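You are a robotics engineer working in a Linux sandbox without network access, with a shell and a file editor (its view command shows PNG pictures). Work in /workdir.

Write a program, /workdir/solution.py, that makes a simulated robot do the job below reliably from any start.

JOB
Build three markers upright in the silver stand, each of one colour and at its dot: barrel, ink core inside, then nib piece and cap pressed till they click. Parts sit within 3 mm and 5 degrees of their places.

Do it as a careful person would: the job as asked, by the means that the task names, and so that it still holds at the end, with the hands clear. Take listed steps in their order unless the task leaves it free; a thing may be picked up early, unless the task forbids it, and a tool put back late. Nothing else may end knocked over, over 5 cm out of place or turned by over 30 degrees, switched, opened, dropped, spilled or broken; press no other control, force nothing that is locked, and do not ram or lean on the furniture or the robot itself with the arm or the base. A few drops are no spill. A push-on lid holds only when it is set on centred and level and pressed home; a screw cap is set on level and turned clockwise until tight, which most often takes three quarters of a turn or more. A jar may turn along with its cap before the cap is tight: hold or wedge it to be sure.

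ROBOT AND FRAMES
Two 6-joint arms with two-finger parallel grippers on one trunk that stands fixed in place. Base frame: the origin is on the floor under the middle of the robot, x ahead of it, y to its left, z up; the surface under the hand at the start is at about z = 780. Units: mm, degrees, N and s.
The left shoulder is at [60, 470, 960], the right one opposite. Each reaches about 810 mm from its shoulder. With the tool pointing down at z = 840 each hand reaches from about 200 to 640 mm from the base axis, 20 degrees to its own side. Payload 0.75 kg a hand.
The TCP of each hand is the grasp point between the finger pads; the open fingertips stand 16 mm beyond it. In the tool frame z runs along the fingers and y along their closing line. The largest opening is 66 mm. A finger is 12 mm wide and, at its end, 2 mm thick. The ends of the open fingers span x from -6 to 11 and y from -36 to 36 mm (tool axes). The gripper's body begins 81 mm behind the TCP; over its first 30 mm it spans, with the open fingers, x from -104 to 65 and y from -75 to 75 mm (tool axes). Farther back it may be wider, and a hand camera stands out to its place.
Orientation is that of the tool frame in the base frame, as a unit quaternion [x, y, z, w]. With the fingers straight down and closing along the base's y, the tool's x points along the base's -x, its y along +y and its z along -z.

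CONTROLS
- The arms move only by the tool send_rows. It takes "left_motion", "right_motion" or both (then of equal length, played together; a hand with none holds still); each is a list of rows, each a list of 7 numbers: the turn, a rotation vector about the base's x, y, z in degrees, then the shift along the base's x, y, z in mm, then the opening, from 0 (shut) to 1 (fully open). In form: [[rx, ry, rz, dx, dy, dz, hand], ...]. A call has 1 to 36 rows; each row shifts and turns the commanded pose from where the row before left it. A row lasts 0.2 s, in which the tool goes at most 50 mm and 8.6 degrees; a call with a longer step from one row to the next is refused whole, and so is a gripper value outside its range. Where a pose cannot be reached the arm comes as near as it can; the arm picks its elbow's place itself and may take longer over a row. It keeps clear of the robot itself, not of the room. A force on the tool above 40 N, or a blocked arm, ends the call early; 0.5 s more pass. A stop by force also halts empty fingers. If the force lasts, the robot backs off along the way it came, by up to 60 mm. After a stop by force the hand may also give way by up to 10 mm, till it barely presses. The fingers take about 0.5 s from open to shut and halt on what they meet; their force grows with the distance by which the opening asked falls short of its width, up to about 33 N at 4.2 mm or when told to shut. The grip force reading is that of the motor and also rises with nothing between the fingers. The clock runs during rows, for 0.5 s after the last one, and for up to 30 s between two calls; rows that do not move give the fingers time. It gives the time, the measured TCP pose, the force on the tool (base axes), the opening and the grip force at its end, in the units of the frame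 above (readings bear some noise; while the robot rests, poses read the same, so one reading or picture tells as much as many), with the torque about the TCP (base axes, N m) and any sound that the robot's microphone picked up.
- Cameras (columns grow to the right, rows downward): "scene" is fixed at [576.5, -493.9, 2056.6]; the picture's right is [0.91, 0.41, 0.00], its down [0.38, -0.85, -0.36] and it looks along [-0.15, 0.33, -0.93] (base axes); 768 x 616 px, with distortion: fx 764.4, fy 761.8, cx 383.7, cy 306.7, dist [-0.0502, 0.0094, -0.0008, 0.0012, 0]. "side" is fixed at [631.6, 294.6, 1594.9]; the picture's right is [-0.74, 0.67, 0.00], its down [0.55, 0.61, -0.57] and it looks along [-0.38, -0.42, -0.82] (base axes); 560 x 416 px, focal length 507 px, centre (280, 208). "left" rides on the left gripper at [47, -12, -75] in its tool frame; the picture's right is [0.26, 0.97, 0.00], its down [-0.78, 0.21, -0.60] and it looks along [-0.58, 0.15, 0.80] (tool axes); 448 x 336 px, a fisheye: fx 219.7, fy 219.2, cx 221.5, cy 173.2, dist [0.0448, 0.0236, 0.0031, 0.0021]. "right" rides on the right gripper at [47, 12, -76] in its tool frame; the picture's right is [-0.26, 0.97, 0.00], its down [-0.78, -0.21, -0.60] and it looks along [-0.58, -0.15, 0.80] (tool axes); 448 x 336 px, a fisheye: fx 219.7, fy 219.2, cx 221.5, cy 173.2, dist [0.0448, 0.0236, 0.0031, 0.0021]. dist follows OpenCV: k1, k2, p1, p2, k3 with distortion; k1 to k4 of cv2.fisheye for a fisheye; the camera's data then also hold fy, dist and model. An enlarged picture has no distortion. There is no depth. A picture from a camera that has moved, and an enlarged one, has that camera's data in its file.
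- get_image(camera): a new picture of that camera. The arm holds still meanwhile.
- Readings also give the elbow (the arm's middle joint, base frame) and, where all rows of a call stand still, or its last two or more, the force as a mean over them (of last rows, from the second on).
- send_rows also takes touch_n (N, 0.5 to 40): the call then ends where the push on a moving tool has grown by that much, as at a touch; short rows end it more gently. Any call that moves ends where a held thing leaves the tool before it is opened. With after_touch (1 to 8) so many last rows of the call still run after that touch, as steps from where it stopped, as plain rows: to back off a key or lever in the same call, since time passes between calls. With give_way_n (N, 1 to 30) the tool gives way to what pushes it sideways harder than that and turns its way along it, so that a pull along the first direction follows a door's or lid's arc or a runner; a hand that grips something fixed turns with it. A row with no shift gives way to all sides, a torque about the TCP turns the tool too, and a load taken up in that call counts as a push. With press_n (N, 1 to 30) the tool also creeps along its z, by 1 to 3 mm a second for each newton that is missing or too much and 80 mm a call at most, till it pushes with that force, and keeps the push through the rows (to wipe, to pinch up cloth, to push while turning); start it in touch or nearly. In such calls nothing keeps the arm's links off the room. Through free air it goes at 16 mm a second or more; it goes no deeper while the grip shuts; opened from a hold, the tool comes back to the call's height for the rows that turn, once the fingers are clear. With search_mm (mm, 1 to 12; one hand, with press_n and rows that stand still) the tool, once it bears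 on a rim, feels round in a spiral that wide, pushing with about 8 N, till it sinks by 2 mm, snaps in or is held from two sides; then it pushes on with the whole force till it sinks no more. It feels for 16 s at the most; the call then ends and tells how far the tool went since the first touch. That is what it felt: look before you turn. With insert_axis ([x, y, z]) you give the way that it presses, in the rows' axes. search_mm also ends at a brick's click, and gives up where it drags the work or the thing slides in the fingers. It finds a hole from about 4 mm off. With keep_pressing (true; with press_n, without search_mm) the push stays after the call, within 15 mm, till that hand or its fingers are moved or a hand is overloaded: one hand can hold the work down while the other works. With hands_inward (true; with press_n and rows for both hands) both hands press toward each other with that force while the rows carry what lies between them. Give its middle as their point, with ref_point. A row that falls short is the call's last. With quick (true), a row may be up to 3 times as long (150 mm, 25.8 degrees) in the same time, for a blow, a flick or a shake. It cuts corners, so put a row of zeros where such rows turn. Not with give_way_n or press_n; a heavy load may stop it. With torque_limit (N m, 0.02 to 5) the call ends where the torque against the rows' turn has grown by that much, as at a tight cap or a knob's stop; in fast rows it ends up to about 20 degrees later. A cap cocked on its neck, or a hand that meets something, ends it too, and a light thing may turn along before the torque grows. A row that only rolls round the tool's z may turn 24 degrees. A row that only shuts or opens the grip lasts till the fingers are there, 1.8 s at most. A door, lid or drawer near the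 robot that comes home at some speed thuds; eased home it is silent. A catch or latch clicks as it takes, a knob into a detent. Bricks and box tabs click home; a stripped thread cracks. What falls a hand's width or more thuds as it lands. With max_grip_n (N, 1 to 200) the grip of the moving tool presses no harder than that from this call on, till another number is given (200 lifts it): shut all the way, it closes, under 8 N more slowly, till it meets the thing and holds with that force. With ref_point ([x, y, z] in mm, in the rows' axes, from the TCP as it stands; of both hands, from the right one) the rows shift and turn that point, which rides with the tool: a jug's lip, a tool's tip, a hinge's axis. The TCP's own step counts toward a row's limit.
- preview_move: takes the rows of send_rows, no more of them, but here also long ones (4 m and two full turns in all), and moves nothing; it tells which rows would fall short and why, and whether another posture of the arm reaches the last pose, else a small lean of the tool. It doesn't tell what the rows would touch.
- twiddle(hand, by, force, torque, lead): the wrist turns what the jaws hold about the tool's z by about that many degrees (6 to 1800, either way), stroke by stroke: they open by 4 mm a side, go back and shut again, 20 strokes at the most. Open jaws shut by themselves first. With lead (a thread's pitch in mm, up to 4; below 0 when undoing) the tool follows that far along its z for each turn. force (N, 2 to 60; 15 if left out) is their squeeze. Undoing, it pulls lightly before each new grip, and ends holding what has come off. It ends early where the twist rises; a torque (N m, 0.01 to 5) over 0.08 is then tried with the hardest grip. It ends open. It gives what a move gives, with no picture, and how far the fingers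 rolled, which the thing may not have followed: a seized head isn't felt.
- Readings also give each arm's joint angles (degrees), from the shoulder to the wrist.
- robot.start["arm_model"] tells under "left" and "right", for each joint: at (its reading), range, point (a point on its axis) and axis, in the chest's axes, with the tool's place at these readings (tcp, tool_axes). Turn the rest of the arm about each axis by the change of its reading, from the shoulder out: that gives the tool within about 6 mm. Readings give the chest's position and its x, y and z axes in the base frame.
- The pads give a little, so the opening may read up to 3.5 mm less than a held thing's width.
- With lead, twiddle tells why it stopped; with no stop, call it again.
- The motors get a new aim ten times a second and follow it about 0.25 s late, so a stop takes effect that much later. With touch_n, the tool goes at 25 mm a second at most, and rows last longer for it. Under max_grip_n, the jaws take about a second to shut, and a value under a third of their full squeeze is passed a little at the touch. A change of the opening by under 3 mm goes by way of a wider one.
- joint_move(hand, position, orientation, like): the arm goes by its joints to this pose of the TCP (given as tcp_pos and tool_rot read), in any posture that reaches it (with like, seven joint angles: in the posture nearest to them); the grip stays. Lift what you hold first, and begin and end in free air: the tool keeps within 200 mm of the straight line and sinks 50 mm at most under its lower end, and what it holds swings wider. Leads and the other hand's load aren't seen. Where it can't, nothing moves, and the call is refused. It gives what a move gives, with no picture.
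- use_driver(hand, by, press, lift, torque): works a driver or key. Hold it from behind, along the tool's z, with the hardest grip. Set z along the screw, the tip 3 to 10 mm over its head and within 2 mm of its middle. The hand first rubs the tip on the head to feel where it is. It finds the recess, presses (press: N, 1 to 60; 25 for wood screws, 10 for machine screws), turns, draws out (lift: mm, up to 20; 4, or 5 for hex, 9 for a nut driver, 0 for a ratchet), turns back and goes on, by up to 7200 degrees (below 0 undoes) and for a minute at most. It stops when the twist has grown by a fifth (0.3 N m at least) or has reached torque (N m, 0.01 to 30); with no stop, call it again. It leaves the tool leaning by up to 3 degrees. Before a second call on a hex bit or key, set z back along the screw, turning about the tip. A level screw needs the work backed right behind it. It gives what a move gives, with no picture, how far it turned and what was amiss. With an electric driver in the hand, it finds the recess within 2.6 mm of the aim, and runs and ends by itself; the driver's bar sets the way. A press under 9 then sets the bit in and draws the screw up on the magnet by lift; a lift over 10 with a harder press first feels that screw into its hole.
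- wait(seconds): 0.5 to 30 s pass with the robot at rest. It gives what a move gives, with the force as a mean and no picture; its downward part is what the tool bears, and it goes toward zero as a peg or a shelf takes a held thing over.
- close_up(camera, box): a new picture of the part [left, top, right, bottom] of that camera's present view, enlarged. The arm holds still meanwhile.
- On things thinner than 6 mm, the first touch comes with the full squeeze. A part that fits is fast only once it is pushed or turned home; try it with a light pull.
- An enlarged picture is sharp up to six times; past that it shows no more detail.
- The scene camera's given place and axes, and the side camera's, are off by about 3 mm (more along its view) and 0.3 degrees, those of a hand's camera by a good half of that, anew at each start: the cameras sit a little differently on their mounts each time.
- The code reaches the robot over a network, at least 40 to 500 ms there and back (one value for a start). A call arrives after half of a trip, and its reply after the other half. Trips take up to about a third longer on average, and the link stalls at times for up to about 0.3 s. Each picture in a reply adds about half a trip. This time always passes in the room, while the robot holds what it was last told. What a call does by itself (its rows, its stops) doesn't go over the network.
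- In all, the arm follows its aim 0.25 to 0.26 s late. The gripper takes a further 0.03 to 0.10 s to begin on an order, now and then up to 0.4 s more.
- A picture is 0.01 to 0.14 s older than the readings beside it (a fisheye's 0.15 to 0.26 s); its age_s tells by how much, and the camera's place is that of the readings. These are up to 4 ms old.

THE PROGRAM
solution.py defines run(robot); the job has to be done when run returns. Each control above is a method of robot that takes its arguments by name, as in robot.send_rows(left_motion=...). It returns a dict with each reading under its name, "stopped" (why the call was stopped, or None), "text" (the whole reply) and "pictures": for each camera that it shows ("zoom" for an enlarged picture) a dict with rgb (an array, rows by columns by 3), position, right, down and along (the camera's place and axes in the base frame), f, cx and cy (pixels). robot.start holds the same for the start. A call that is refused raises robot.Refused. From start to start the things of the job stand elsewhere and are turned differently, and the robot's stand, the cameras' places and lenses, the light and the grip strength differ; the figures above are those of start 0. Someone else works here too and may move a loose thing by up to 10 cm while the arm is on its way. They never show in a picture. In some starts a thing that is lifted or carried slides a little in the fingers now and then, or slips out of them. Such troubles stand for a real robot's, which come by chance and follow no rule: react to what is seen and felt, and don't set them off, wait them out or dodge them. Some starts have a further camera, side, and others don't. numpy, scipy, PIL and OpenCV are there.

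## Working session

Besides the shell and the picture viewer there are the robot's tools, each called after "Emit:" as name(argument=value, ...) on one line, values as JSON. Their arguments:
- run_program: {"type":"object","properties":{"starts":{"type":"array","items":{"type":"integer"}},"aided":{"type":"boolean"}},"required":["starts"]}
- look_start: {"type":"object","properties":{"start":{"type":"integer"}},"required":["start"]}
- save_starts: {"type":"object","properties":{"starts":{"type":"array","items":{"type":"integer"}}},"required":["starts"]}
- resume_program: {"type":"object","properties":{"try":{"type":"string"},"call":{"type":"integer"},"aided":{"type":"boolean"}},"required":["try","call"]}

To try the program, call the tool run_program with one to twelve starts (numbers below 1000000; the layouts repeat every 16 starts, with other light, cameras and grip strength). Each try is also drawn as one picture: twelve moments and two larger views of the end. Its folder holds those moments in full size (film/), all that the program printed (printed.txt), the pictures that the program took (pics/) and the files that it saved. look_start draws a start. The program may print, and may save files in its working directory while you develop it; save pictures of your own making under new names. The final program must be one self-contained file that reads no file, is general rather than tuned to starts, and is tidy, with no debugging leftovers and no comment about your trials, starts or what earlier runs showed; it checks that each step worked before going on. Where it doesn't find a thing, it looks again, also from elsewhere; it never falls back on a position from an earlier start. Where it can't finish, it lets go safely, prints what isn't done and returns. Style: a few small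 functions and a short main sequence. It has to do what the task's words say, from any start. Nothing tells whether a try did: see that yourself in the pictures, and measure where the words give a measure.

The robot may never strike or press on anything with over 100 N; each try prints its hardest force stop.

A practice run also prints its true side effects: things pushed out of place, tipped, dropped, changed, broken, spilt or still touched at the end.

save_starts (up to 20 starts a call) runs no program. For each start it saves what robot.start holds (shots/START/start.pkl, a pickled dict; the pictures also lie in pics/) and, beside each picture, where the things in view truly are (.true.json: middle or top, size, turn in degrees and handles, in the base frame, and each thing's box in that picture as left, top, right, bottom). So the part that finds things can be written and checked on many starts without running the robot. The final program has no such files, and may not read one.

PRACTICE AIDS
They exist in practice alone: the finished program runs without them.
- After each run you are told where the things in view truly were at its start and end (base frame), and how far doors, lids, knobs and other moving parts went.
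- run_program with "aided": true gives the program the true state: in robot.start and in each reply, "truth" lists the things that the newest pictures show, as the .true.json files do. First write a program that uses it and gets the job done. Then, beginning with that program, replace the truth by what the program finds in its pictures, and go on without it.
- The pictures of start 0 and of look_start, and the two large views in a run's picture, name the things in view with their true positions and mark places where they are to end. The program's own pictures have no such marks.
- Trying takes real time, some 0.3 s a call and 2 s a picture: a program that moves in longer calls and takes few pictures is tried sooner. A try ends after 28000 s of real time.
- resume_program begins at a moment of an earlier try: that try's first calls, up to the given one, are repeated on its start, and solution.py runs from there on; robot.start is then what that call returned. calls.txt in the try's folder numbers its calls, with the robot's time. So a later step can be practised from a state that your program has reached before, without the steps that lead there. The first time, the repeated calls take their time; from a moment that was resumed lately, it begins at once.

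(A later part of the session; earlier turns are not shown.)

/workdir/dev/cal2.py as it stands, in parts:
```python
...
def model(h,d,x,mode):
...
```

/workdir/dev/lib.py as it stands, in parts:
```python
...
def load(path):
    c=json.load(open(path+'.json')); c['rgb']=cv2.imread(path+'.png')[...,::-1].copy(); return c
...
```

View /workdir/start0/pics/000_scene.png

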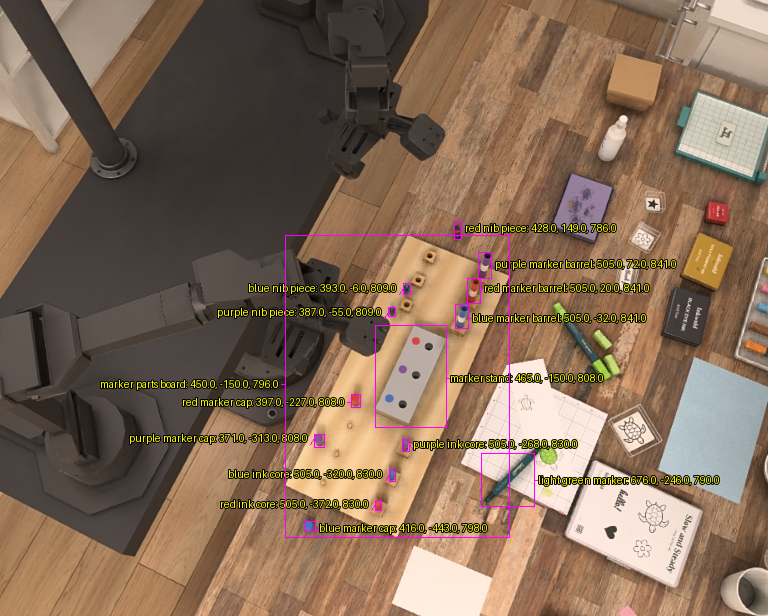

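```bash
cd /workdir; cat dev/pnp1.py dev/cal2.py dev/reach.py; ls runs/*/pics | head -80; python3 - <<'E'
import json,glob
for n in range(16):
    f=glob.glob(f'shots/{n}/pics/*scene.true.json')[0]
    t=json.load(open(f))
    if isinstance(t,dict): 
        if n==0: print(t.keys())
        t=t.get('things',t)
    s=''
    for x in t:
        nm=x['name']
        if 'nib piece' in nm or 'marker cap' in nm or 'stand' in nm:
            c=x['centre']; s+=f"{nm.split()[0][0]}{nm.split()[-1][0]}({c[0]:.0f},{c[1]:.0f},{c[2]:.0f}{' T%d'%x['tilt'] if x.get('tilt',0)>3 else ''}) "
    print(n,s)
E
```

```text
from lib import *
from scipy.optimize import least_squares
import sys
def moved(cam,x):
    R=Rot.from_rotvec(x[3:],degrees=True).as_matrix(); c=dict(cam)
    c['position']=np.asarray(cam['position'])+x[:3]
    for k in ('right','down','along'): c[k]=R@np.asarray(cam[k])
    return c
def spots(cam,S,half=(70,130),res=.5):
    o=ortho(cam,S,825,half,res)
    g=o.min(2).astype(np.float32)
    bg=cv2.morphologyEx(g,cv2.MORPH_CLOSE,cv2.getStructuringElement(cv2.MORPH_ELLIPSE,(41,41)))
    lo=cv2.erode(g,np.ones((21,21)))
    m=((g<(bg+lo)/2)&(bg-g>20)).astype(np.uint8)
    n,l,st,ce=cv2.connectedComponentsWithStats(m); out=[]
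    for i in range(1,n):
        a=st[i,4]*res*res
        if 90<a<260 and st[i,4]>.68*st[i,2]*st[i,3] and .7<st[i,2]/st[i,3]<1.4: out.append(np.r_[ce[i][::-1]*res+res/2-half+S[:2],825])
    return np.array(out)
def fit(cam,S):
    M=S+np.array([[x,y,0] for x in(-16,8) for y in(-55,0,55)])
    P=spots(cam,S); best=None
    if len(P)<4: return None
    for i in range(len(P)):
        for j in range(len(P)):
            for a,b in((0,2),(3,5),(0,1),(1,2)):
                u=P[j]-P[i]; v=M[b]-M[a]
                if i==j: continue
                z=complex(*u[:2])/complex(*v[:2])
                if abs(z-1)>.25: continue
                w=(M[:,0]-M[a,0]+1j*(M[:,1]-M[a,1]))*z+complex(*P[i,:2])
                D=np.abs(w[:,None]-(P[:,0]+1j*P[:,1])); sc=np.minimum(D.min(1),7).sum()
                if best is None or sc<best[0]: best=sc,D
    D=best[1]; ok=D.min(1)<7
    if ok.sum()<5: return None
    x=np.zeros(6); uv=project(cam,P[D.argmin(1)[ok]])
    for it in range(3):
        s=least_squares(lambda x:(project(moved(cam,x),M[ok])-uv).ravel(),x); x=s.x
        c=moved(cam,x); P=spots(c,S,(40,90),.4); D=np.linalg.norm(M[:,None]-P,axis=2); ok=D.min(1)<2; uv=project(c,P[D.argmin(1)[ok]])
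    return x,np.sqrt(np.mean(s.fun**2)),ok.sum()
if __name__=='__main__':
  L=pickle.load(open(sys.argv[1]+'/log.pkl','rb')); S=np.array([float(sys.argv[2]),float(sys.argv[3]),825])
  for e in L:
    if e[0]!='pic': continue
    _,h,tag,cam,r,cp,cR=e
    try: f=fit(cam,S)
    except Exception as ex: f=None
    if f is None: print(h,tag,'none'); continue
    x=f[0]; p,R=pose(r,h); dR=Rot.from_rotvec(x[3:],degrees=True).as_matrix()
    dt=cam['position']+x[:3]+dR@(p-cam['position'])-p
    az=np.radians(joints(r,h)[0])*(1 if h=='right' else -1); A=Rot.from_euler('z',-az).as_matrix()
    print(h,tag,'tcp err(radial,tang,z)',A@dt,'rot',A@x[3:],'rms %.2f n %d'%f[1:],joints(r,h))
from lib import *
from pnp1 import moved
from scipy.optimize import least_squares
D=pickle.load(open('cal.pkl','rb'))
def grav(h,q):
    p,R,J,P=fk(h,q,True); A=J[3:].T
    ms=[((P[0]+P[2])/2,1.,1),((P[2]+P[3])/2,.9,2),(P[3]+70*R[:,2],.9,5)]
    return np.array([sum(A[j]@np.cross(c-P[j],[0,0,-9.81e-3*m]) for c,m,k in ms if k>=j) for j in range(6)])
def model(h,d,x,mode):
    cam=d['cam']; p,R=pose(d['r'],h); q=ik(h,p,R,joints(d['r'],h))
    dq=x[:6].copy()
    if 'flex' in mode: dq+=x[12:18]*d['g']
    if 'play' in mode: dq+=x[18:24]*np.tanh(d['g']/.03)
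    if 'lead' in mode: dq+=x[18:24]*(ik(h,*d['cmd'],q)-q)
    p2,R2=fk(h,q+dq); 
    if 'base' in mode: 
        B=Rot.from_rotvec(x[27:30],degrees=True).as_matrix(); p2=B@(p2-shoulder(h))+shoulder(h)+x[24:27]; R2=B@R2
    dR=R2@Rot.from_rotvec(x[9:12],degrees=True).as_matrix()@R.T
    c=dict(cam); c['position']=p2+R2@(R.T@(cam['position']-p)+x[6:9])
    for k in('right','down','along'): c[k]=dR@cam[k]
    return c
for (st,h),ds in D.items():
    for d in ds: d['g']=grav(h,joints(d['r'],h))
    for mode in('','flex','flex play','flex base','flex lead'):
        sig=np.r_[[3]*6,[2]*3,[.3]*3,[1]*6,[.5]*6,[5]*3,[1]*3]
        f=lambda x:np.r_[np.concatenate([(project(model(h,d,x,mode),d['M'])-d['uv']).ravel() for d in ds])/.3,x/sig]
        s=least_squares(f,np.zeros(30)); x=s.x
        ep=[];er=[]
        for d in ds:
            c=model(h,d,x,mode); t=moved(d['cam'],d['x'])
            A=lambda c:np.array([c['right'],c['down'],c['along']]).T
            ep.append(c['position']-t['position']); er.append(Rot.from_matrix(A(c)@A(t).T).as_rotvec(degrees=True))
        print(st,h,f'[{mode}] rms px %.2f'%(np.std(s.fun[:-30])*.3),'pos',np.std(ep,0),'rot',np.std(er,0))
        if mode in('flex play',): print('     off',x[:6],'cam',x[6:12],'\n     flex',x[12:18],'play',x[18:24])
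from lib import *
import glob
L=pickle.load(open('../runs/007_start11/log.pkl','rb'))
print(np.max([np.abs(ik(e[1],*pose(e[4],e[1]),joints(e[4],e[1]))-joints(e[4],e[1])) for e in L if e[0]=='send' and joints(e[4],e[1])[4]>20],0))
print(np.mean([fk(e[1],joints(e[4],e[1]))[0]-pose(e[4],e[1])[0] for e in L if e[0]=='send'],0))
def mint(h,p):
    d=p-shoulder(h); y=np.degrees(np.arctan2(d[1],d[0]))
    for t in range(0,91,5):
        qs=[ik(h,p+[0,0,z],tool(y,t)) for z in(0,45)]
        if all(q is not None and q[2]>35 and q[1]<66 for q in qs): return t
    return 99
for i in range(16):
    th={}
    for f in glob.glob(f'../shots/{i}/pics/*.true.json'):
        for t in json.load(open(f))['things']: th[t['name']]=t
    S=np.array(th['marker stand']['centre']); s=f'{i:2d} {S[:2]}'
    for k,zp,zh in(('marker barrel',870,875),('ink core',860,920),('nib piece',815,920),('marker cap',815,930)):
        s+=' |'
        for c,dy in(('red',55),('purple',0),('blue',-55)):
            P=np.array(th[c+' '+k]['centre']);P[2]=zp; Hh=np.r_[S[:2]+[8,dy],zh]
            o=[(max(mint(h,P),mint(h,Hh)),h[0]) for h in SIDE]
            s+=' %2d%s'%min(o)
    print(s)
runs/003_start11/pics:
000_left.json
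000_left.png
000_right.json
000_right.png
000_scene.json
000_scene.png
000_side.json
000_side.png

runs/004_start0/pics:
000_left.json
000_left.png
000_right.json
000_right.png
000_scene.json
000_scene.png
000_side.json
000_side.png
001_zoom.json
001_zoom.png
002_zoom.json
002_zoom.png
003_zoom.json
003_zoom.png
004_zoom.json
004_zoom.png

runs/005_start14/pics:
000_left.json
000_left.png
000_right.json
000_right.png
000_scene.json
000_scene.png
000_side.json
000_side.png
006_right.json
006_right.png
008_right.json
008_right.png
010_right.json
010_right.png
013_right.json
013_right.png
015_right.json
015_right.png
017_right.json
017_right.png
020_right.json
020_right.png
022_right.json
022_right.png
024_right.json
024_right.png
027_right.json
027_right.png
030_right.json
030_right.png
032_right.json
032_right.png
033_zoom.json
033_zoom.png
034_zoom.json
034_zoom.png
041_left.json
041_left.png
043_left.json
043_left.png
045_left.json
045_left.png
048_left.json
048_left.png
050_left.json
050_left.png
052_left.json
052_left.png
055_left.json
055_left.png
057_left.json
dict_keys(['time_s', 'things'])
0 rp(428,149,786 T98) rc(397,-227,808) pp(387,-55,809) pc(371,-313,808) bp(393,-6,809) bc(416,-443,798) ms(465,-150,808) 
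1 rp(364,36,809) rc(338,-257,798) pp(339,-21,798) pc(343,-290,798) bp(405,20,812) bc(444,-394,808) ms(465,-150,808) 
2 rp(317,96,809) rc(325,-214,808) pp(293,39,798) pc(358,-287,808) bp(355,70,812) bc(319,-414,798) ms(415,-100,808) 
3 rp(435,306,786 T97) rc(328,-133,798) pp(364,109,809) pc(332,-179,787 T89) bp(445,196,809) bc(320,-202,798) ms(465,0,808) 
4 rp(364,195,809) rc(388,-114,808) pp(356,-8,809) pc(428,-193,808) bp(434,112,809) bc(404,-330,798) ms(465,-50,808) 
5 rp(291,283,798) rc(278,-94,798) pp(305,126,809) pc(395,-190,808) bp(268,152,798) bc(283,-262,798) ms(415,0,808) 
6 rp(325,191,809) rc(285,-95,798) pp(341,90,809) pc(360,-198,808) bp(279,156,798) bc(335,-256,808) ms(415,-50,808) 
7 rp(279,254,798) rc(338,-64,808) pp(337,87,809) pc(275,-89,798) bp(367,199,809) bc(274,-231,798) ms(415,50,808) 
8 rp(373,236,798) rc(408,-3,808) pp(464,121,809) pc(385,-141,798) bp(416,190,809) bc(446,-181,808) ms(515,50,808) 
9 rp(329,235,809) rc(275,-117,808) pp(327,141,809) pc(341,-140,808) bp(347,179,809) bc(242,-266,798) ms(365,0,808) 
10 rp(251,144,809) rc(240,-174,798) pp(348,69,809) pc(304,-192,808) bp(218,123,798) bc(333,-315,798) ms(365,-50,808) 
11 rp(302,75,809) rc(316,-226,808) pp(307,-121,809) pc(282,-296,787 T90) bp(321,41,809) bc(366,-420,787 T90) ms(415,-150,808) 
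12 rp(487,198,809) rc(421,-101,808) pp(452,-23,809) pc(372,-189,798) bp(392,84,798) bc(387,-308,787 T90) ms(515,-50,808) 
13 rp(271,67,798) rc(320,-171,808) pp(311,-116,809) pc(330,-322,808) bp(280,37,798) bc(268,-384,798) ms(415,-150,808) 
14 rp(375,273,798) rc(401,-57,808) pp(412,63,809) pc(341,-139,798) bp(446,160,809) bc(432,-205,808) ms(465,0,808) 
15 rp(417,161,790 T72) rc(381,-175,808) pp(434,52,809) pc(328,-267,798) bp(393,92,809) bc(391,-383,798) ms(465,-100,808) 
```

```bash
cd /workdir; cat dev/sheet.py; ls runs/007_start11/pics runs/006_start14/pics runs/009_start14/pics | grep png | tr '\n' ' '; python3 dev/sheet.py 4 448 448 $(ls runs/007_start11/pics/*zoom.png | head -12)
```

```text
import cv2,numpy as np,sys
def sheet(files,out='/workdir/view/a.png',cols=3,w=448,h=448,label=True):
    a=[]
    for f in files:
        im=cv2.imread(f) if isinstance(f,str) else f
        s=min(w/im.shape[1],h/im.shape[0]); im=cv2.resize(im,None,fx=s,fy=s,interpolation=cv2.INTER_AREA if s<1 else cv2.INTER_CUBIC)
        c=np.zeros((h,w,3),np.uint8); c[:im.shape[0],:im.shape[1]]=im[:h,:w]
        if label and isinstance(f,str): cv2.putText(c,f.split('/')[-1][:-4],(3,14),0,.5,(0,255,0),1)
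        a.append(c)
    while len(a)%cols: a.append(np.zeros((h,w,3),np.uint8))
    cv2.imwrite(out,np.vstack([np.hstack(a[i:i+cols]) for i in range(0,len(a),cols)]))
if __name__=='__main__':
    sheet(sys.argv[4:],cols=int(sys.argv[1]),w=int(sys.argv[2]),h=int(sys.argv[3]))
000_left.png 000_right.png 000_scene.png 000_side.png 000_left.png 000_right.png 000_scene.png 000_side.png 014_left.png 015_zoom.png 029_left.png 030_zoom.png 041_right.png 042_zoom.png 056_right.png 057_zoom.png 066_right.png 067_zoom.png 080_right.png 081_zoom.png 000_left.png 000_right.png 000_scene.png 000_side.png 005_zoom.png 006_zoom.png 009_zoom.png 010_zoom.png 
```

View /workdir/view/a.png

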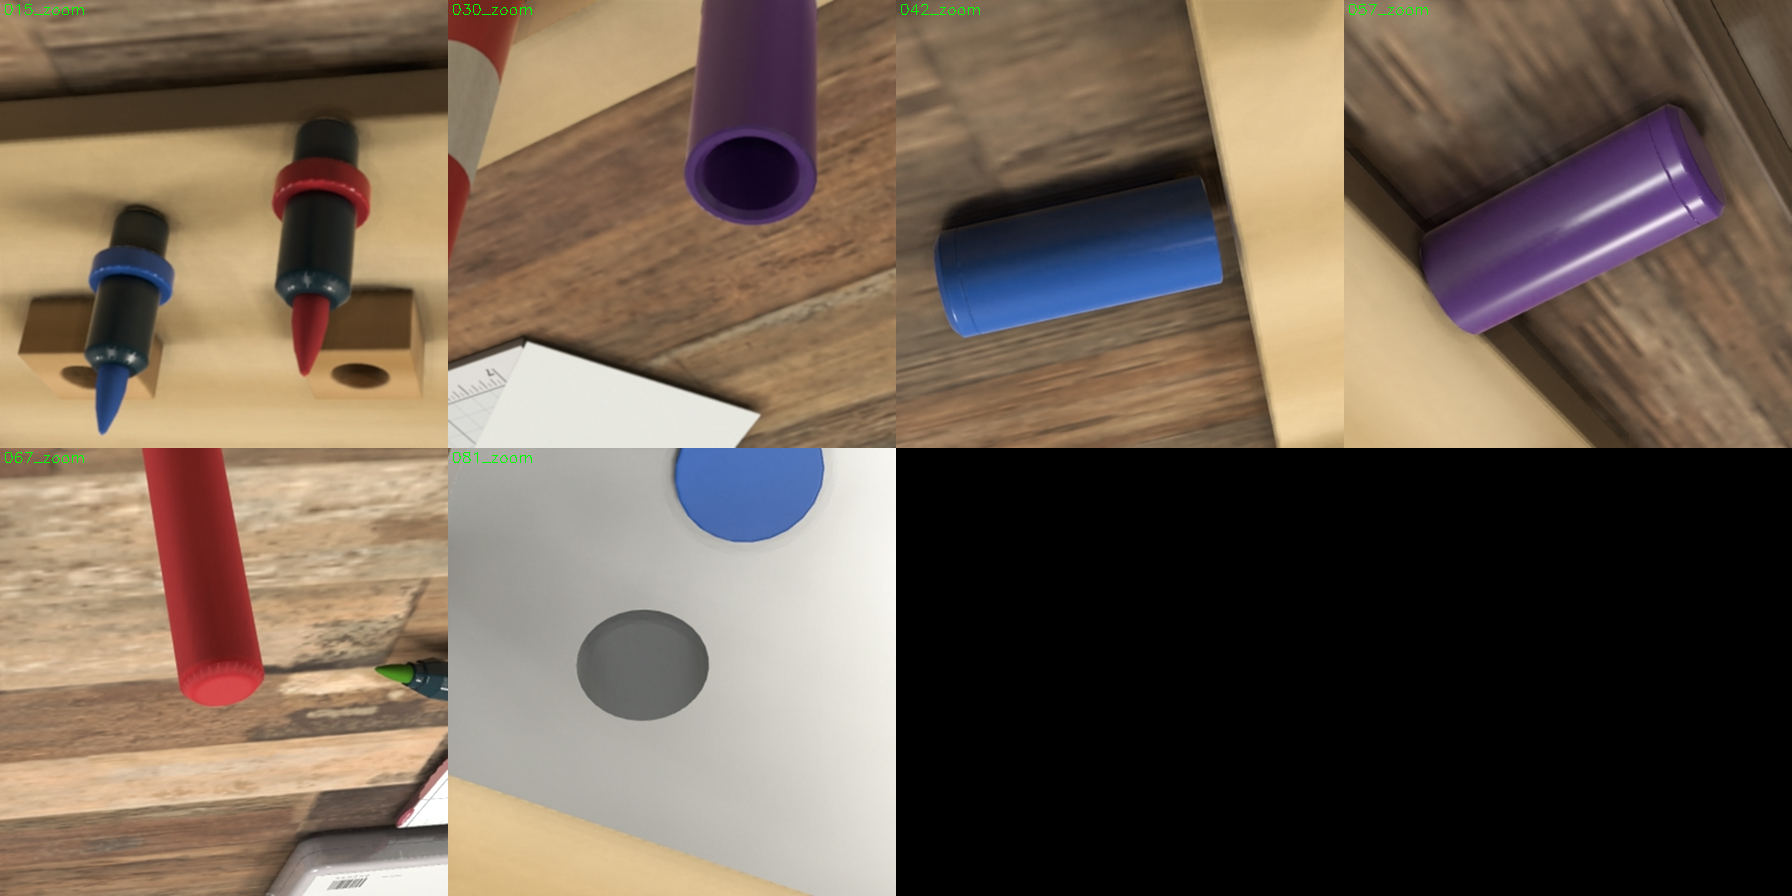

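```bash
cd /workdir; python3 - <<'E'
import json,glob
for n in (15,11):
    t=json.load(open(glob.glob(f'shots/{n}/pics/*scene.true.json')[0]))['things']
    for x in t:
        if 'nib piece' in x['name'] or 'cap' in x['name'] or 'stand' in x['name'] or 'red marker b' in x['name']: print(x)
E
cat dev/e7.py; cat dev/e6.py; head -20 runs/011_start14/calls.txt; ls runs/011_start14; cat runs/007_start11/pics/015_zoom.json; cat runs/007_start11/pics/014_left.json
```

```text
{'name': 'red marker barrel', 'centre': [505.0, 70.0, 841.0], 'size': [13.0, 13.0, 100.0], 'yaw': -90.0, 'tilt': 0, 'foot_top_z': [791.0, 891.0], 'box': [514, 247, 531, 267]}
{'name': 'red nib piece', 'centre': [417.0, 161.0, 790.0], 'size': [13.0, 13.0, 37.0], 'yaw': 58.0, 'tilt': 72, 'foot_top_z': [777.0, 803.0], 'box': [475, 197, 482, 215]}
{'name': 'red marker cap', 'centre': [381.0, -175.0, 808.0], 'size': [14.0, 14.0, 35.0], 'yaw': -32.0, 'tilt': 0, 'foot_top_z': [791.0, 826.0]}
{'name': 'purple nib piece', 'centre': [434.0, 52.0, 809.0], 'size': [13.0, 13.0, 37.0], 'yaw': 38.0, 'tilt': 0, 'foot_top_z': [791.0, 828.0], 'box': [471, 261, 480, 270]}
{'name': 'purple marker cap', 'centre': [328.0, -267.0, 798.0], 'size': [14.0, 14.0, 35.0], 'yaw': -97.0, 'tilt': 0, 'foot_top_z': [780.0, 815.0], 'box': [370, 430, 378, 440]}
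{'name': 'blue nib piece', 'centre': [393.0, 92.0, 809.0], 'size': [13.0, 13.0, 37.0], 'yaw': 94.0, 'tilt': 0, 'foot_top_z': [791.0, 828.0], 'box': [453, 234, 460, 243]}
{'name': 'blue marker cap', 'centre': [391.0, -383.0, 798.0], 'size': [14.0, 14.0, 35.0], 'yaw': -166.0, 'tilt': 0, 'foot_top_z': [780.0, 815.0], 'box': [391, 509, 400, 519]}
{'name': 'marker stand', 'centre': [465.0, -100.0, 808.0], 'size': [160.0, 60.0, 34.0], 'yaw': -90.0, 'tilt': 0, 'foot_top_z': [791.0, 825.0], 'box': [452, 303, 505, 383]}
{'name': 'dark green fine tip cap', 'centre': [659.0, 122.0, 787.0], 'size': [14.0, 13.0, 35.0], 'yaw': 54.0, 'tilt': 90, 'foot_top_z': [780.0, 793.0], 'box': [598, 248, 619, 268]}
{'name': 'red marker barrel', 'centre': [455.0, 20.0, 841.0], 'size': [13.0, 13.0, 100.0], 'yaw': -90.0, 'tilt': 0, 'foot_top_z': [791.0, 891.0], 'box': [413, 155, 425, 184]}
{'name': 'red nib piece', 'centre': [302.0, 75.0, 809.0], 'size': [13.0, 13.0, 37.0], 'yaw': -53.0, 'tilt': 0, 'foot_top_z': [791.0, 828.0], 'box': [318, 238, 327, 249]}
{'name': 'red marker cap', 'centre': [316.0, -226.0, 808.0], 'size': [14.0, 14.0, 35.0], 'yaw': 148.0, 'tilt': 0, 'foot_top_z': [791.0, 826.0], 'box': [498, 354, 512, 366]}
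{'name': 'purple nib piece', 'centre': [307.0, -121.0, 809.0], 'size': [13.0, 13.0, 37.0], 'yaw': 82.0, 'tilt': 0, 'foot_top_z': [791.0, 828.0], 'box': [433, 317, 443, 327]}
{'name': 'purple marker cap', 'centre': [282.0, -296.0, 787.0], 'size': [14.0, 14.0, 35.0], 'yaw': -90.0, 'tilt': 90, 'foot_top_z': [779.0, 795.0], 'box': [519, 397, 541, 423]}
{'name': 'blue nib piece', 'centre': [321.0, 41.0, 809.0], 'size': [13.0, 13.0, 37.0], 'yaw': -147.0, 'tilt': 0, 'foot_top_z': [791.0, 828.0], 'box': [345, 241, 355, 252]}
{'name': 'blue marker cap', 'centre': [366.0, -420.0, 787.0], 'size': [14.0, 14.0, 35.0], 'yaw': -5.0, 'tilt': 90, 'foot_top_z': [777.0, 797.0], 'box': [624, 401, 651, 425]}
{'name': 'marker stand', 'centre': [415.0, -150.0, 808.0], 'size': [160.0, 60.0, 34.0], 'yaw': -90.0, 'tilt': 0, 'foot_top_z': [791.0, 825.0], 'box': [440, 219, 562, 322]}
{'name': 'dark green fine tip cap', 'centre': [609.0, 72.0, 787.0], 'size': [14.0, 13.0, 35.0], 'yaw': 54.0, 'tilt': 90, 'foot_top_z': [780.0, 793.0], 'box': [435, 77, 460, 95]}
def run(robot):
    L,H=Hand(robot,'left'),Hand(robot,'right')
    L.jm([330,420,1060],tool(0,0))
    Z=np.array([0,0,1.])
    for P,tilt in (([420,-70,930.],10),([500,20,930.],45)):
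        P=np.array(P); yaw=H.radial(P); R=tool(yaw,tilt); A=rot('z',-yaw)
        E=lambda p:A@(H.meas()[0]-p)
        H.jm(P+30*Z,R); H.step(P,R,5)
        for v,up in ((5,15),(2,8)):
            es=[]
            for i in range(10):
                p0,R0=fk(H.h,H.q())
                H.follow(H.line(p0,R0,P+up*Z,R,8)+H.line(P+up*Z,R,P,R,v),learn=.15,pre=True); es.append(E(P))
            print('A',tilt,v,up,np.array(es).T,H.bias,sep='\n')
        print('B small corrections')
        for k in range(4):
            T=P+np.random.default_rng(k).uniform(-2,2,3); es=[]
            for i in range(6):
                H.step(T,R,learn=.3,pre=True); es.append(E(T))
            for i in range(1,4):
                H.step(T-3*i*Z,R,1.5,learn=.3,pre=True); es.append(E(T-3*i*Z))
            print(np.array(es).T)
    savelog()
def run(robot):
    tr={t['name']:np.array(t['centre']) for t in robot.start['truth']}
    S=tr['marker stand'].copy(); S[2]=825
    L,Rr=Hand(robot,'left'),Hand(robot,'right')
    L.jm([330,420,1060],tool(0,0)); Rr.jm([330,-420,1060],tool(0,0))
    rng=np.random.default_rng(1)
    pts=np.array([[0,36,16],[0,-36,16],[65,20,-83],[65,-20,-83],[-107,0,-97],[20,76,-75],[20,-76,-75],[0,0,-200]])
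    for H in (Rr,L):
        n=0
        while n<26:
            tilt=rng.uniform(-30,60); yaw=H.radial(S)+rng.uniform(-130,130); R=tool(yaw,tilt)
            off=rng.uniform(5,35); v=R@rot('y',off)@np.array([-.58,0,.8]); d=rng.uniform(130,230)
            p=S-d*v-R@np.array([47,0,-75])
            q=ik(H.h,p,R)
            if q is None or not(30<q[2]<150 and 18<q[4]<120 and abs(q[3])<120 and abs(q[5])<160 and q[1]<65): continue
            if min((fk(H.h,H.c+(q-H.c)*t)[0]+pts@fk(H.h,H.c+(q-H.c)*t)[1].T)[:,2].min() for t in np.linspace(0,1,12))<915: continue
            q1=q+rng.choice([-1,1],6)*[1,3,2,3,2,3]
            H.jgo(q1,0); H.jgo(q,2); n+=1
            H.pic(tag=(round(yaw),round(tilt)))
        H.jm([330,-420*SIDE[H.h],1060],tool(0,0))
    savelog()
1 1.6 s joint_move
2 3.2 s joint_move
3 5.1 s send_rows
4 7.4 s send_rows
5 9.7 s send_rows
6 11.9 s send_rows
7 14.2 s send_rows
8 16.5 s send_rows
9 19.0 s send_rows
10 21.3 s send_rows
11 23.6 s send_rows
12 25.9 s send_rows
13 28.2 s send_rows
14 30.6 s send_rows
15 32.9 s send_rows
16 35.2 s send_rows
17 37.7 s send_rows
18 40.2 s send_rows
19 42.7 s send_rows
20 45.2 s send_rows
calls.txt
film
film.png
log.pkl
pics
printed.txt
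solution.py
{"position": [192.1, 103.3, 882.8], "right": [0.123, 0.9872, -0.1018], "down": [0.4919, 0.0285, 0.8703], "along": [0.862, -0.1571, -0.482], "f": 1051.3, "cx": 282.2, "cy": 316.4, "age_s": 0.202}{"position": [192.1, 103.3, 882.7], "right": [0.123, 0.9872, -0.1015], "down": [0.492, 0.0282, 0.8702], "along": [0.8619, -0.1569, -0.4822], "f": 219.7, "cx": 221.5, "cy": 173.2, "fy": 219.2, "dist": [0.0448, 0.0236, 0.0031, 0.0021], "model": "fisheye", "age_s": 0.21}
```

```bash
mkdir -p /workdir/src; cd /workdir/src
cat > a_geo.py <<'E'
import cv2
import numpy as np
from scipy.optimize import least_squares
from scipy.spatial.transform import Rotation

UP = np.array([0., 0., 1.])
TABLE_Z, BOARD_Z, STAND_Z = 780., 791., 825.


# ---------------------------------------------------------------- geometry

def unit(v):
    return v / np.maximum(np.linalg.norm(v, axis=-1, keepdims=True), 1e-9)


def rot(axis, degrees):
    c, s = np.cos(np.radians(degrees)), np.sin(np.radians(degrees))
    return np.array({'x': [[1, 0, 0], [0, c, -s], [0, s, c]],
                     'y': [[c, 0, s], [0, 1, 0], [-s, 0, c]],
                     'z': [[c, -s, 0], [s, c, 0], [0, 0, 1]]}[axis], float)


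def spin(vector):
    return Rotation.from_rotvec(vector, degrees=True).as_matrix()


def turn(to, start):
    """Rotation vector, in degrees, that takes one orientation to another."""
    return Rotation.from_matrix(to @ start.T).as_rotvec(degrees=True)


def heading(v):
    return np.degrees(np.arctan2(v[1], v[0]))


def tool(yaw, tilt):
    """Tool orientation whose fingers lean from straight down by tilt toward the heading yaw."""
    return rot('z', yaw) @ rot('y', 180 - tilt)


class View:
    """A picture with its lens and its place."""

    def __init__(self, picture):
        self.rgb = picture['rgb']
        self.place = np.array(picture['position'], float)
        self.axes = np.array([picture[k] for k in ('right', 'down', 'along')], float).T
        self.lens = np.array([[picture['f'], 0, picture['cx']],
                              [0, picture.get('fy', picture['f']), picture['cy']], [0, 0, 1]], float)
        self.fisheye = picture.get('model') == 'fisheye'
        self.dist = np.array(picture.get('dist', np.zeros(5)), float)

    def project(self, points):
        x, y, z = np.moveaxis((points - self.place) @ self.axes, -1, 0)
        k = self.dist
        if self.fisheye:
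            r = np.maximum(np.hypot(x, y), 1e-9)
            a = np.arctan2(r, z)
            gain = a * np.polyval([*k[::-1], 1], a * a) / r
            x, y = x * gain, y * gain
        else:
            x, y = x / np.maximum(z, 1), y / np.maximum(z, 1)
            r2 = x * x + y * y
            gain = np.polyval([k[4], k[1], k[0], 1], r2)
            x, y = (x * gain + 2 * k[2] * x * y + k[3] * (r2 + 2 * x * x),
                    y * gain + 2 * k[3] * x * y + k[2] * (r2 + 2 * y * y))
        return np.stack([x, y], -1) * np.diag(self.lens)[:2] + self.lens[:2, 2]

    def rays(self, pixels):
        undistort = cv2.fisheye.undistortPoints if self.fisheye else cv2.undistortPoints
        flat = undistort(np.array(pixels, float).reshape(-1, 1, 2), self.lens, self.dist)[:, 0]
        return unit(np.c_[flat, np.ones(len(flat))] @ self.axes.T).reshape(*np.shape(pixels)[:-1], 3)

    def on_plane(self, pixels, z):
        rays = self.rays(pixels)
        return self.place + rays * (z - self.place[2]) / rays[..., 2:]

    def sample(self, image, pixels):
        grid = np.float32(pixels).reshape(len(pixels), -1, 2)
        values = cv2.remap(image, grid, None, cv2.INTER_LINEAR, borderMode=cv2.BORDER_REPLICATE)
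        return values.reshape(pixels.shape[:-1] + image.shape[2:])

    def shows(self, pixels, margin=2):
        return ((pixels > margin) & (pixels < np.array(self.rgb.shape[1::-1]) - 1 - margin)).all(-1)


# -------------------------------------------------------------- kinematics

SIDES = {'left': -1, 'right': 1}
UPPER_ARM, FOREARM, WRIST = np.array([59.5, 0, 300]), 300., 199.8
JOINT_RANGE = np.array([[-170, -100, 28, -170, -100, -170], [170, 67, 170, 170, 122, 170]])
JOINT_STIFFNESS = np.array([.75, 4.6, 4.0, .17, .65, .18])  # N m per degree


def shoulder(side):
    return np.array([60, -470. * SIDES[side], 960])


def chain(side, q):
    """The tool's pose, and the axis and a point of each joint."""
    s = SIDES[side]
    frames = [rot('z', s * q[0])]
    for axis, angle in zip('yyzyz', (q[1], q[2], s * q[3], q[4], s * q[5])):
        frames.append(frames[-1] @ rot(axis, angle))
    elbow = shoulder(side) + frames[1] @ UPPER_ARM
    wrist = elbow + FOREARM * frames[2][:, 2]
    axes = np.array([f[:, 1] if i in (1, 2, 4) else s * f[:, 2] for i, f in enumerate(frames)])
    points = np.array([shoulder(side), shoulder(side), elbow, wrist, wrist, wrist])
    return wrist + WRIST * frames[5][:, 2], frames[5], axes, points


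def forward(side, q):
    return chain(side, q)[:2]


def inverse(side, p, R, near=None):
    """Joint angles for a tool pose; beyond reach, the elbow comes out stretched and out of range."""
    s, upper = SIDES[side], np.linalg.norm(UPPER_ARM)
    w = p - WRIST * R[:, 2] - shoulder(side)
    bend = np.arccos(np.clip((w @ w - upper ** 2 - FOREARM ** 2) / (2 * upper * FOREARM), -1, 1))
    crook = np.arctan2(UPPER_ARM[0], UPPER_ARM[2])
    lean = np.arctan2(np.hypot(*w[:2]), w[2]) - np.arctan2(FOREARM * np.sin(bend), upper + FOREARM * np.cos(bend))
    arm = np.degrees([np.arctan2(w[1], w[0]), lean - crook, bend + crook])
    M = (rot('z', arm[0]) @ rot('y', arm[1] + arm[2])).T @ R
    wrists = [np.degrees([s * np.arctan2(k * M[1, 2], k * M[0, 2]), k * np.arccos(np.clip(M[2, 2], -1, 1)),
                          s * np.arctan2(k * M[2, 1], -k * M[2, 0])]) for k in (1, -1)]
    if near is not None:
        wrists = sorted((near[3:] + (w - near[3:] + 180) % 360 - 180 for w in wrists),
                        key=lambda w: np.abs(w - near[3:]).sum())
    return np.r_[s * arm[0], arm[1:], wrists[0]]


def jacobian(side, q):
    """The tool's shift (mm) and turn (degrees) for a degree of each joint."""
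    p, _, axes, points = chain(side, q)
    return np.vstack([np.radians(np.cross(axes, p - points)).T, axes.T])


def weight_torques(side, q):
    """What the arm's own weight puts on each joint, in N m."""
    _, R, axes, points = chain(side, q)
    links = [((points[0] + points[2]) / 2, 1., 1), ((points[2] + points[3]) / 2, .9, 2),
             (points[3] + R @ [-15, 0, 70], .9, 5)]
    torques = np.zeros(6)
    for centre, mass, joint in links:
        moments = np.cross(centre - points, -9.81e-3 * mass * UP)
        torques += (axes * moments).sum(1) * (np.arange(6) <= joint)
    return torques

E
cat > /workdir/dev/f1.py <<'E'
# force reading vs commanded offset
import sys,pickle; sys.path.insert(0,'/workdir/src')
from a_geo import *
np.set_printoptions(precision=2,suppress=True,linewidth=160)
L=pickle.load(open('/workdir/runs/011_start14/log.pkl','rb'))
T=[];D=[]
for e in L:
    _,h,rows,k,r,c,q0,q=e
    J=jacobian(h,q); tau=J[:3].T@r[h+'_wrist_force']*180/np.pi/1000+J[3:].T@r[h+'_torque']
    T.append(tau);D.append(c-q)
T=np.array(T);D=np.array(D)
for s in (slice(0,92),slice(94,None)):
  for j in range(6):
    A=np.c_[D[s,j],np.ones(len(D[s]))]; x=np.linalg.lstsq(A,T[s,j],rcond=None)[0]; print(j,x,np.std(A@x-T[s,j]),np.std(T[s,j]))
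print(L[0][4]['text'])
E
python3 /workdir/dev/f1.py
```

```text
0 [-0.79  0.04] 0.3264398392738139 0.33442393738210346
1 [-0.58 -0.91] 0.6714211775373408 0.857513475661247
2 [-1.64 -0.91] 0.832455568167596 1.0590511633834008
3 [-0.03 -0.01] 0.08719340820599988 0.08742424230828924
4 [0.43 0.06] 0.6697337286618312 0.6798701673539059
5 [-0.01 -0.01] 0.022915589843679984 0.023072869365895098
0 [-0.62 -0.04] 0.3666392762299171 0.3721630644090176
1 [-0.84 -0.89] 0.5940703310499309 0.9704130701085438
2 [-1.84 -1.44] 0.9140629499581817 1.0730751788157922
3 [-0.01 -0.  ] 0.049571788277945235 0.04968534180388848
4 [-0.56 -0.04] 0.5532991801590361 0.5767463948917212
5 [-0.02  0.01] 0.022865344853329576 0.02404410665179878
t: 5.1
left_tcp_pos: [332.5, 419.3, 1052.5]
left_tool_rot: [0.002, 1.0, 0.003, -0.01]
left_wrist_force: [4.3, -1.0, 0.8]
left_torque: [-0.02, -0.13, -0.01]
left_finger_gap: 66.1
left_grasp_force: 0.0
left_joint angles: [10.6, -14.6, 0.0, 107.1, -0.1, 88.8, 10.4]
left_elbow: [41.5, 473.0, 1265.8]
right_tcp_pos: [420.2, -69.8, 929.6]
right_tool_rot: [-0.405, 0.91, 0.037, 0.08]
right_wrist_force: [0.6, 0.7, 3.1]
right_torque: [-0.14, 0.09, -0.01]
right_finger_gap: 66.0
right_grasp_force: 0.0
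right_joint angles: [48.0, 31.8, 0.0, 69.2, 0.1, 68.9, 0.0]
right_elbow: [199.7, -316.3, 1186.0]
right joints allow a turn about the tool's z of: [170.0, -170.0]
chest position: [0.1, 0.1, 959.9]
chest axes: [[1.0, 0.0, 0.0], [0.0, 1.0, 0.0], [0.0, 0.0, 1.0]]
```

```bash
cd /workdir/src
cat > b_arm.py <<'E'

# --------------------------------------------------------------------- arm

class Arm:
    """One arm, moved by true poses: it allows for its joints' offsets, sag and friction."""

    # Expected size of the errors: joint offsets, sag per N m, base shift, camera shift, camera turn.
    SPREAD = np.r_[[3] * 6, .01, .3, .3, .5, .5, .01, [4] * 3, [1.5] * 3, [.2] * 3]

    def __init__(self, robot, side):
        self.robot, self.side = robot, side
        self.errors = np.zeros(len(self.SPREAD))
        self.sightings = []
        self.learned = np.zeros((2, 6))
        self.opening = 1.
        self.read(robot.start)
        self.aim = self.q

    def read(self, reply):
        self.reply = reply
        self.gap = reply[self.side + '_finger_gap']
        self.read_pose = (np.array(reply[self.side + '_tcp_pos'], float),
                          Rotation.from_quat(reply[self.side + '_tool_rot']).as_matrix())
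        q = np.delete(reply[self.side + '_joint angles'], 2)
        p, R = forward(self.side, q)
        J = np.vstack([jacobian(self.side, q), 1.5 * np.eye(6)])
        miss = np.r_[self.read_pose[0] - p, turn(self.read_pose[1], R), np.zeros(6)]
        self.q = q + np.linalg.lstsq(J, miss, rcond=None)[0]

    def bend(self, q, errors):
        return errors[:6] + errors[6:12] * weight_torques(self.side, q)

    def pose(self, q=None, errors=None):
        """The tool's true pose."""
        q, errors = self.q if q is None else q, self.errors if errors is None else errors
        p, R = forward(self.side, q + self.bend(q, errors))
        return p + errors[12:15], R

    def joints(self, p, R, near=None):
        """The joint readings at which the tool truly has this pose."""
        q = inverse(self.side, p - self.errors[12:15], R, near)
        return q - self.bend(q - self.bend(q, self.errors), self.errors)

    def mount(self, view, errors):
        """Puts a picture of the hand's camera where it was truly taken."""
        p, R = self.pose(view.q, errors)
        view.place = p + R @ (view.in_tool[0] + errors[15:18])
        view.axes = R @ spin(errors[18:21]) @ view.in_tool[1]
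        return view

    def look(self, box=None):
        if box is None:
            picture = self.robot.get_image(camera=self.side)['pictures'][self.side]
        else:
            picture = self.robot.close_up(camera=self.side, box=[int(v) for v in box])['pictures']['zoom']
        view, (p, R) = View(picture), self.read_pose
        view.q, view.in_tool = self.q, (R.T @ (view.place - p), R.T @ view.axes)
        return self.mount(view, self.errors)

    def calibrate(self):
        def misfit(errors):
            misses = [(self.mount(view, errors).project(points) - pixels).ravel() * 700 / view.lens[0, 0]
                      for view, points, pixels in self.sightings]
            return np.concatenate(misses + [errors / self.SPREAD])
        self.errors = least_squares(misfit, self.errors, x_scale=self.SPREAD, loss='soft_l1', f_scale=2).x

    def leads(self, q):
        """How far each joint's aim has to lead to keep it moving forward and backward."""
        load = weight_torques(self.side, q)
        middle = -load * [0, .155, .14, .6, .5, 0]
        friction = np.abs(load) * [0, .145, .11, 0, 0, 0] + [.13, 0, 0, .15, .25, .18]
        return np.array([middle + friction, middle - friction]) + self.learned

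    def play(self, aims, rest=1, **options):
        """Sends the rows that take the arm's aim through these joint angles."""
        rows = []
        for aim in aims:
            (p0, R0), (p1, R1) = forward(self.side, self.aim), forward(self.side, aim)
            row = np.r_[turn(R1, R0), p1 - p0]
            count = int(max(np.linalg.norm(row[:3]) / 8.4, np.linalg.norm(row[3:]) / 48)) + 1
            rows += [[*(row / count).tolist(), self.opening]] * count
            self.aim = aim
        rows += [[0.] * 6 + [self.opening]] * rest
        for i in range(0, len(rows), 36):
            self.read(self.robot.send_rows(**{self.side + '_motion': rows[i:i + 36]}, **options))

    def follow(self, path, learn=.2):
        """Moves through a path of joint angles, leading each joint by its friction."""
        start = q = self.q
        lead, aims, run = self.aim - q, [], np.zeros(6)
        for goal in path:
            step = goal - q
            moves = np.abs(step) * len(path) > [.03, .03, .03, .06, .06, .2]
            wanted = np.where(moves, np.where(step > 0, *self.leads(goal)), lead)
            if np.abs(wanted - lead).max() > .5:
                aims.append(q + lead + .85 * (wanted - lead))
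            run = np.where(moves & (step * run < 0), 0, run) + step * moves
            lead, q = wanted, goal
            aims.append(q + lead)
        self.play(aims)
        slid = (np.sign(run) * (self.q - start) > .1) | (np.abs(run) > .5)
        surprise = self.aim - self.q - self.leads(self.q)
        self.learned = np.clip(self.learned + learn * surprise * (slid & [run > 0, run < 0]), -1, 1)

    def path(self, *legs):
        """Joint angles along straight legs, each given as (position, orientation, mm per row)."""
        (p0, R0), path = self.pose(), [self.q]
        for p, R, speed in legs:
            twist = turn(R, R0)
            count = int(max(np.linalg.norm(p - p0) / speed, np.linalg.norm(twist) / min(7, speed))) + 1
            for share in np.arange(1, count + 1) / count:
                path.append(self.joints(p0 + share * (p - p0), spin(share * twist) @ R0, path[-1]))
            p0, R0 = p, R
        return path[1:]

    def move(self, *legs, learn=.2):
        self.follow(self.path(*legs), learn)

    def swing(self, q):
        """Moves the joints evenly to these angles."""
        count = int(np.abs((q - self.q) / [4, 4, 5, 7, 7, 7]).max()) + 1
        self.follow(np.linspace(self.q, q, count + 1)[1:], learn=0)

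    def resync(self):
        """Makes the arm's aim known again, in free air."""
        p, R = forward(self.side, self.q)
        self.aim = self.q
        self.read(self.robot.joint_move(hand=self.side, position=p.tolist(),
                                        orientation=Rotation.from_matrix(R).as_quat().tolist(),
                                        like=np.insert(self.q, 2, 0).tolist()))

    def grip(self, width, **options):
        self.opening = width / 66
        self.play([], rest=3, **options)

E
cat > c_stand.py <<'E'

# ------------------------------------------------------------------- stand

SPOTS = np.array([[x, y, 0.] for x in (-16, 8) for y in (-55, 0, 55)])  # the dots, then their holes


def from_above(view, centre, half, step):
    """The picture laid onto the level plane through centre, and the points of that plane."""
    ticks = np.arange(-half, half, step)
    points = centre + np.stack(np.meshgrid(ticks, ticks, 0), -1)[:, :, 0]
    pixels = view.project(points)
    return view.sample(view.rgb, pixels) * view.shows(pixels)[..., None].astype(np.uint8), points


def find_spots(view, centre, half, step=.5):
    """Middles of the dark or coloured discs that could be dots and holes of the stand."""
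    image, points = from_above(view, centre, half, step)
    grey = cv2.GaussianBlur(image.min(2).astype(np.float32), (0, 0), 1)
    around = cv2.morphologyEx(grey, cv2.MORPH_CLOSE, np.ones((int(19 / step),) * 2))
    within = cv2.erode(grey, np.ones((int(9 / step),) * 2))
    dark = (2 * grey < around + within) & (grey < .85 * around)
    _, labels, stats, _ = cv2.connectedComponentsWithStats(dark.astype(np.uint8))
    spots = []
    for i, (_, _, width, height, area) in enumerate(stats):
        if 100 < area * step ** 2 < 240 and area > .68 * width * height and .75 < width / height < 1.33:
            spots.append(points[labels == i].mean(0))
    return np.reshape(spots, (-1, 3))


def match_spots(model, spots, slack):
    """Lays the model onto the spots by a level shift, turn and scale; gives their pairs and the map."""
    m, s = model[:, :2] @ [1, 1j], spots[:, :2] @ [1, 1j]
    best = (np.inf, np.zeros((2, 0), int))
    for a, b in ((0, 2), (3, 5), (0, 1), (1, 2), (3, 4), (4, 5)):
        for i, j in zip(*np.nonzero(np.abs(np.abs((s - s[:, None]) / (m[b] - m[a])) - 1) < slack)):
            factor = (s[j] - s[i]) / (m[b] - m[a])
            if abs(np.angle(factor)) < 2 * slack:
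                misses = np.abs(((m - m[a]) * factor + s[i])[:, None] - s)
                near = np.flatnonzero(misses.min(1) < 6)
                cost = np.minimum(misses.min(1), 6).sum()
                best = min(best, (cost, np.array([near, misses.argmin(1)[near]])), key=lambda b: b[0])
    return best[1]


def sight_stand(arm, model):
    """Adds the stand's spots, as the hand's camera sees them now, to the arm's calibration."""
    view = arm.look()
    spots = find_spots(view, model.mean(0), 130)
    known, seen = match_spots(model, spots, .2)
    if len(known) < 5:
        return False
    arm.sightings.append((view, model[known], view.project(spots[seen])))
    arm.calibrate()
    spots = find_spots(arm.mount(view, arm.errors), model.mean(0), 80, .4)
    known, seen = match_spots(model, spots, .1)
    if len(known) >= 5:
        arm.sightings[-1] = (view, model[known], view.project(spots[seen]))
        arm.calibrate()
    return True

E
cat > /workdir/dev/devlib.py <<'E'
import pickle,os
np.set_printoptions(precision=2, suppress=True, linewidth=170)
def truth(r): return {t['name']:t for t in r.get('truth') or []}
def tell(a,tag=''):
    r=a.reply; h=a.side
    print(tag,'p',a.pose()[0],'F',np.array(r[h+'_wrist_force']),'T',np.array(r[h+'_torque']),'gap',a.gap,'gf',r[h+'_grasp_force'],'c-q',a.aim-a.q, r['stopped'] or '', *[l for l in r['text'].split('\n') if not l.startswith(('left','right','chest','t:'))])
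def save(name,*o): pickle.dump(o,open(name+'.pkl','wb'))
def savepic(name,rgb): cv2.imwrite(name+'.png',rgb[...,::-1])
def dump(arms,name):
    save(name,[{k:v for k,v in a.__dict__.items() if k not in('robot','sightings','reply')} for a in arms])
def restore(arms,path):
    for a,d in zip(arms,pickle.load(open(path,'rb'))[0]): a.__dict__.update(d)
def show(robot,names,cam='scene',box=None):
    r=robot.get_image(camera=cam) if box is None else robot.close_up(camera=cam,box=box)
    for n,t in truth(r).items():
        if any(k in n for k in names): print('   TRUE',n,t['centre'],'tilt',t.get('tilt'),t.get('foot_top_z'))
def radial(a,p): return heading(p-shoulder(a.side))
def cal_views(a,S):
    for dy,tilt,d in ((0,10,200),(-35,20,190),(35,20,190),(0,45,200),(-40,45,210),(40,45,210),(70,0,200),(-70,0,200)):
        R=tool(radial(a,S)+dy,tilt); v=R@rot('y',-18)@np.array([-.58,0,.8]); p=S-d*v-R@[47,0,-75]
        p[2]=max(p[2],945)
        q=a.joints(p,R)
        if (q>JOINT_RANGE[0]).all() and (q<JOINT_RANGE[1]).all() and q[4]>18: yield q
E
cat > /workdir/dev/e8.py <<'E'
def run(robot):
    T=truth(robot.start); S=np.array(T['marker stand']['centre']); S[2]=825
    arms=[Arm(robot,h) for h in SIDES]
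    home={a.side:inverse(a.side,np.array([300,-430.*SIDES[a.side],1080]),tool(0,0)) for a in arms}
    for a in arms: a.resync(); a.swing(home[a.side])
    for a in arms:
        for q in cal_views(a,S):
            a.swing(q); ok=sight_stand(a,S+SPOTS); print(a.side,ok,a.q,len(a.sightings[-1][1]) if ok else 0); 
        print(a.errors,[round(float(np.std(a.mount(v,a.errors).project(P)-u)),2) for v,P,u in a.sightings])
        a.swing(home[a.side])
    dump(arms,'arms')
E
cat > /workdir/build.sh <<'E'
#!/bin/bash
# usage: build.sh [dev files...]
cd /workdir; cat src/[a-z]_*.py "$@" > solution.py; python3 -m py_compile solution.py
E
chmod +x /workdir/build.sh; /workdir/build.sh dev/devlib.py dev/e8.py; cd /workdir; python3 - <<'E'
from solution import *
import pickle
print(tool(0,0),tool(30,40))
s=pickle.load(open('shots/14/start.pkl','rb'))
class R: start=s
for h in SIDES:
    a=Arm(R,h); print(a.q,a.pose()[0],a.read_pose[0])
    S=np.array([465,0,825.])
    for q in cal_views(a,S): print(q,forward(h,q)[0])
v=View(s['pictures']['scene']); sp=find_spots(v,S,200,1.); print(sp, match_spots(S+SPOTS,sp,.1))
E
```

```text
[[-1.  0.  0.]
 [ 0.  1.  0.]
 [-0.  0. -1.]] [[-0.66 -0.5   0.56]
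 [-0.38  0.87  0.32]
 [-0.64  0.   -0.77]]
[51.21 12.92 81.7  -0.07 85.9  51.  ] [ 324.7   141.01 1015.1 ] [ 324.7  141.  1015.1]
[49.25 23.79 79.45  0.   66.76  0.  ] [387.82  89.56 945.  ]
[ 37.03  27.67  74.9   16.16  64.45 -52.56] [453.92 110.05 945.  ]
[ 61.47  27.67  74.9  -16.16  64.45  52.56] [357.8   27.22 945.  ]
[ 27.61  24.6   89.33  50.66  53.57 -88.57] [463.44 118.71 945.  ]
[ 70.89  24.6   89.33 -50.66  53.57  88.57] [347.83  19.08 945.  ]
[52.2  18.27 66.97  0.02 95.4  52.2 ] [ 334.09 -116.51 1051.39] [ 334.1 -116.5 1051.4]
[49.25 23.79 79.45  0.   66.76  0.  ] [387.82 -89.56 945.  ]
[ 61.47  27.67  74.9  -16.16  64.45  52.56] [357.8  -27.22 945.  ]
[ 37.03  27.67  74.9   16.16  64.45 -52.56] [ 453.92 -110.05  945.  ]
[ 70.89  24.6   89.33 -50.66  53.57  88.57] [347.83 -19.08 945.  ]
[ 27.61  24.6   89.33  50.66  53.57 -88.57] [ 463.44 -118.71  945.  ]
[[ 430.53 -193.52  825.  ]
 [ 448.36  -56.13  825.  ]
 [ 472.56  -56.04  825.  ]
 [ 448.37   -0.69  825.  ]
 [ 472.34   -0.71  825.  ]
 [ 448.41   54.5   825.  ]
 [ 472.34   54.63  825.  ]
 [ 411.27   65.71  825.  ]
 [ 511.55  112.54  825.  ]
 [ 444.3   160.63  825.  ]
 [ 511.17  168.94  825.  ]] [[0 1 2 3 4 5]
 [1 3 5 2 4 6]]
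```

```bash
cd /workdir; python3 - <<'E'
import re
s=open('dev/devlib.py').read()
s=s[:s.index('def cal_views')]+'''def cal_views(a,S,n=7):
    c=[]
    for dy in range(-80,81,20):
      for tilt in (0,15,30,45,60):
        for d in (170,230):
          R=tool(radial(a,S)+dy,tilt); v=R@rot('y',-18)@np.array([-.58,0,.8]); p=S-d*v-R@[47,0,-75]
          q=a.joints(p,R)
          if (q>JOINT_RANGE[0]).all() and (q<JOINT_RANGE[1]).all() and q[4]>18 and min(p[2],(p+R@[65,0,-73])[2])>915: c.append(q)
    c=np.array(c); W=np.array([2,2,2,.7,1,.5])
    out=[c[np.argmin(np.linalg.norm((c-c.mean(0))*W,axis=1))]]
    while len(out)<n: out.append(c[np.argmax(np.min([np.linalg.norm((c-o)*W,axis=1) for o in out],0))])
    return [out[0]]+sorted(out[1:],key=lambda q:q[0])
'''
open('dev/devlib.py','w').write(s)
E
./build.sh dev/devlib.py dev/e8.py; python3 - <<'E'
from solution import *
import pickle
s=pickle.load(open('shots/14/start.pkl','rb'))
class R: start=s
for h in SIDES:
  for S in ([465,0,825.],[515,50,825.],[365,-50,825.]):
    a=Arm(R,h); print(h,S)
    for q in cal_views(a,np.array(S)): print(q,forward(h,q)[0])
  break
E
```

```text
left [465, 0, 825.0]/workdir/solution.py:371: RuntimeWarning: Mean of empty slice.
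  out=[c[np.argmin(np.linalg.norm((c-c.mean(0))*W,axis=1))]]
numpy/_core/_methods.py:144: RuntimeWarning: invalid value encountered in scalar divide
  ret = ret.dtype.type(ret / rcount)
Traceback (most recent call last):
  File "<stdin>", line 8, in <module>
  File "/workdir/solution.py", line 371, in cal_views
    out=[c[np.argmin(np.linalg.norm((c-c.mean(0))*W,axis=1))]]
                                    ~~~~~~~~~~~~~^~
ValueError: operands could not be broadcast together with shapes (0,) (6,) 
```

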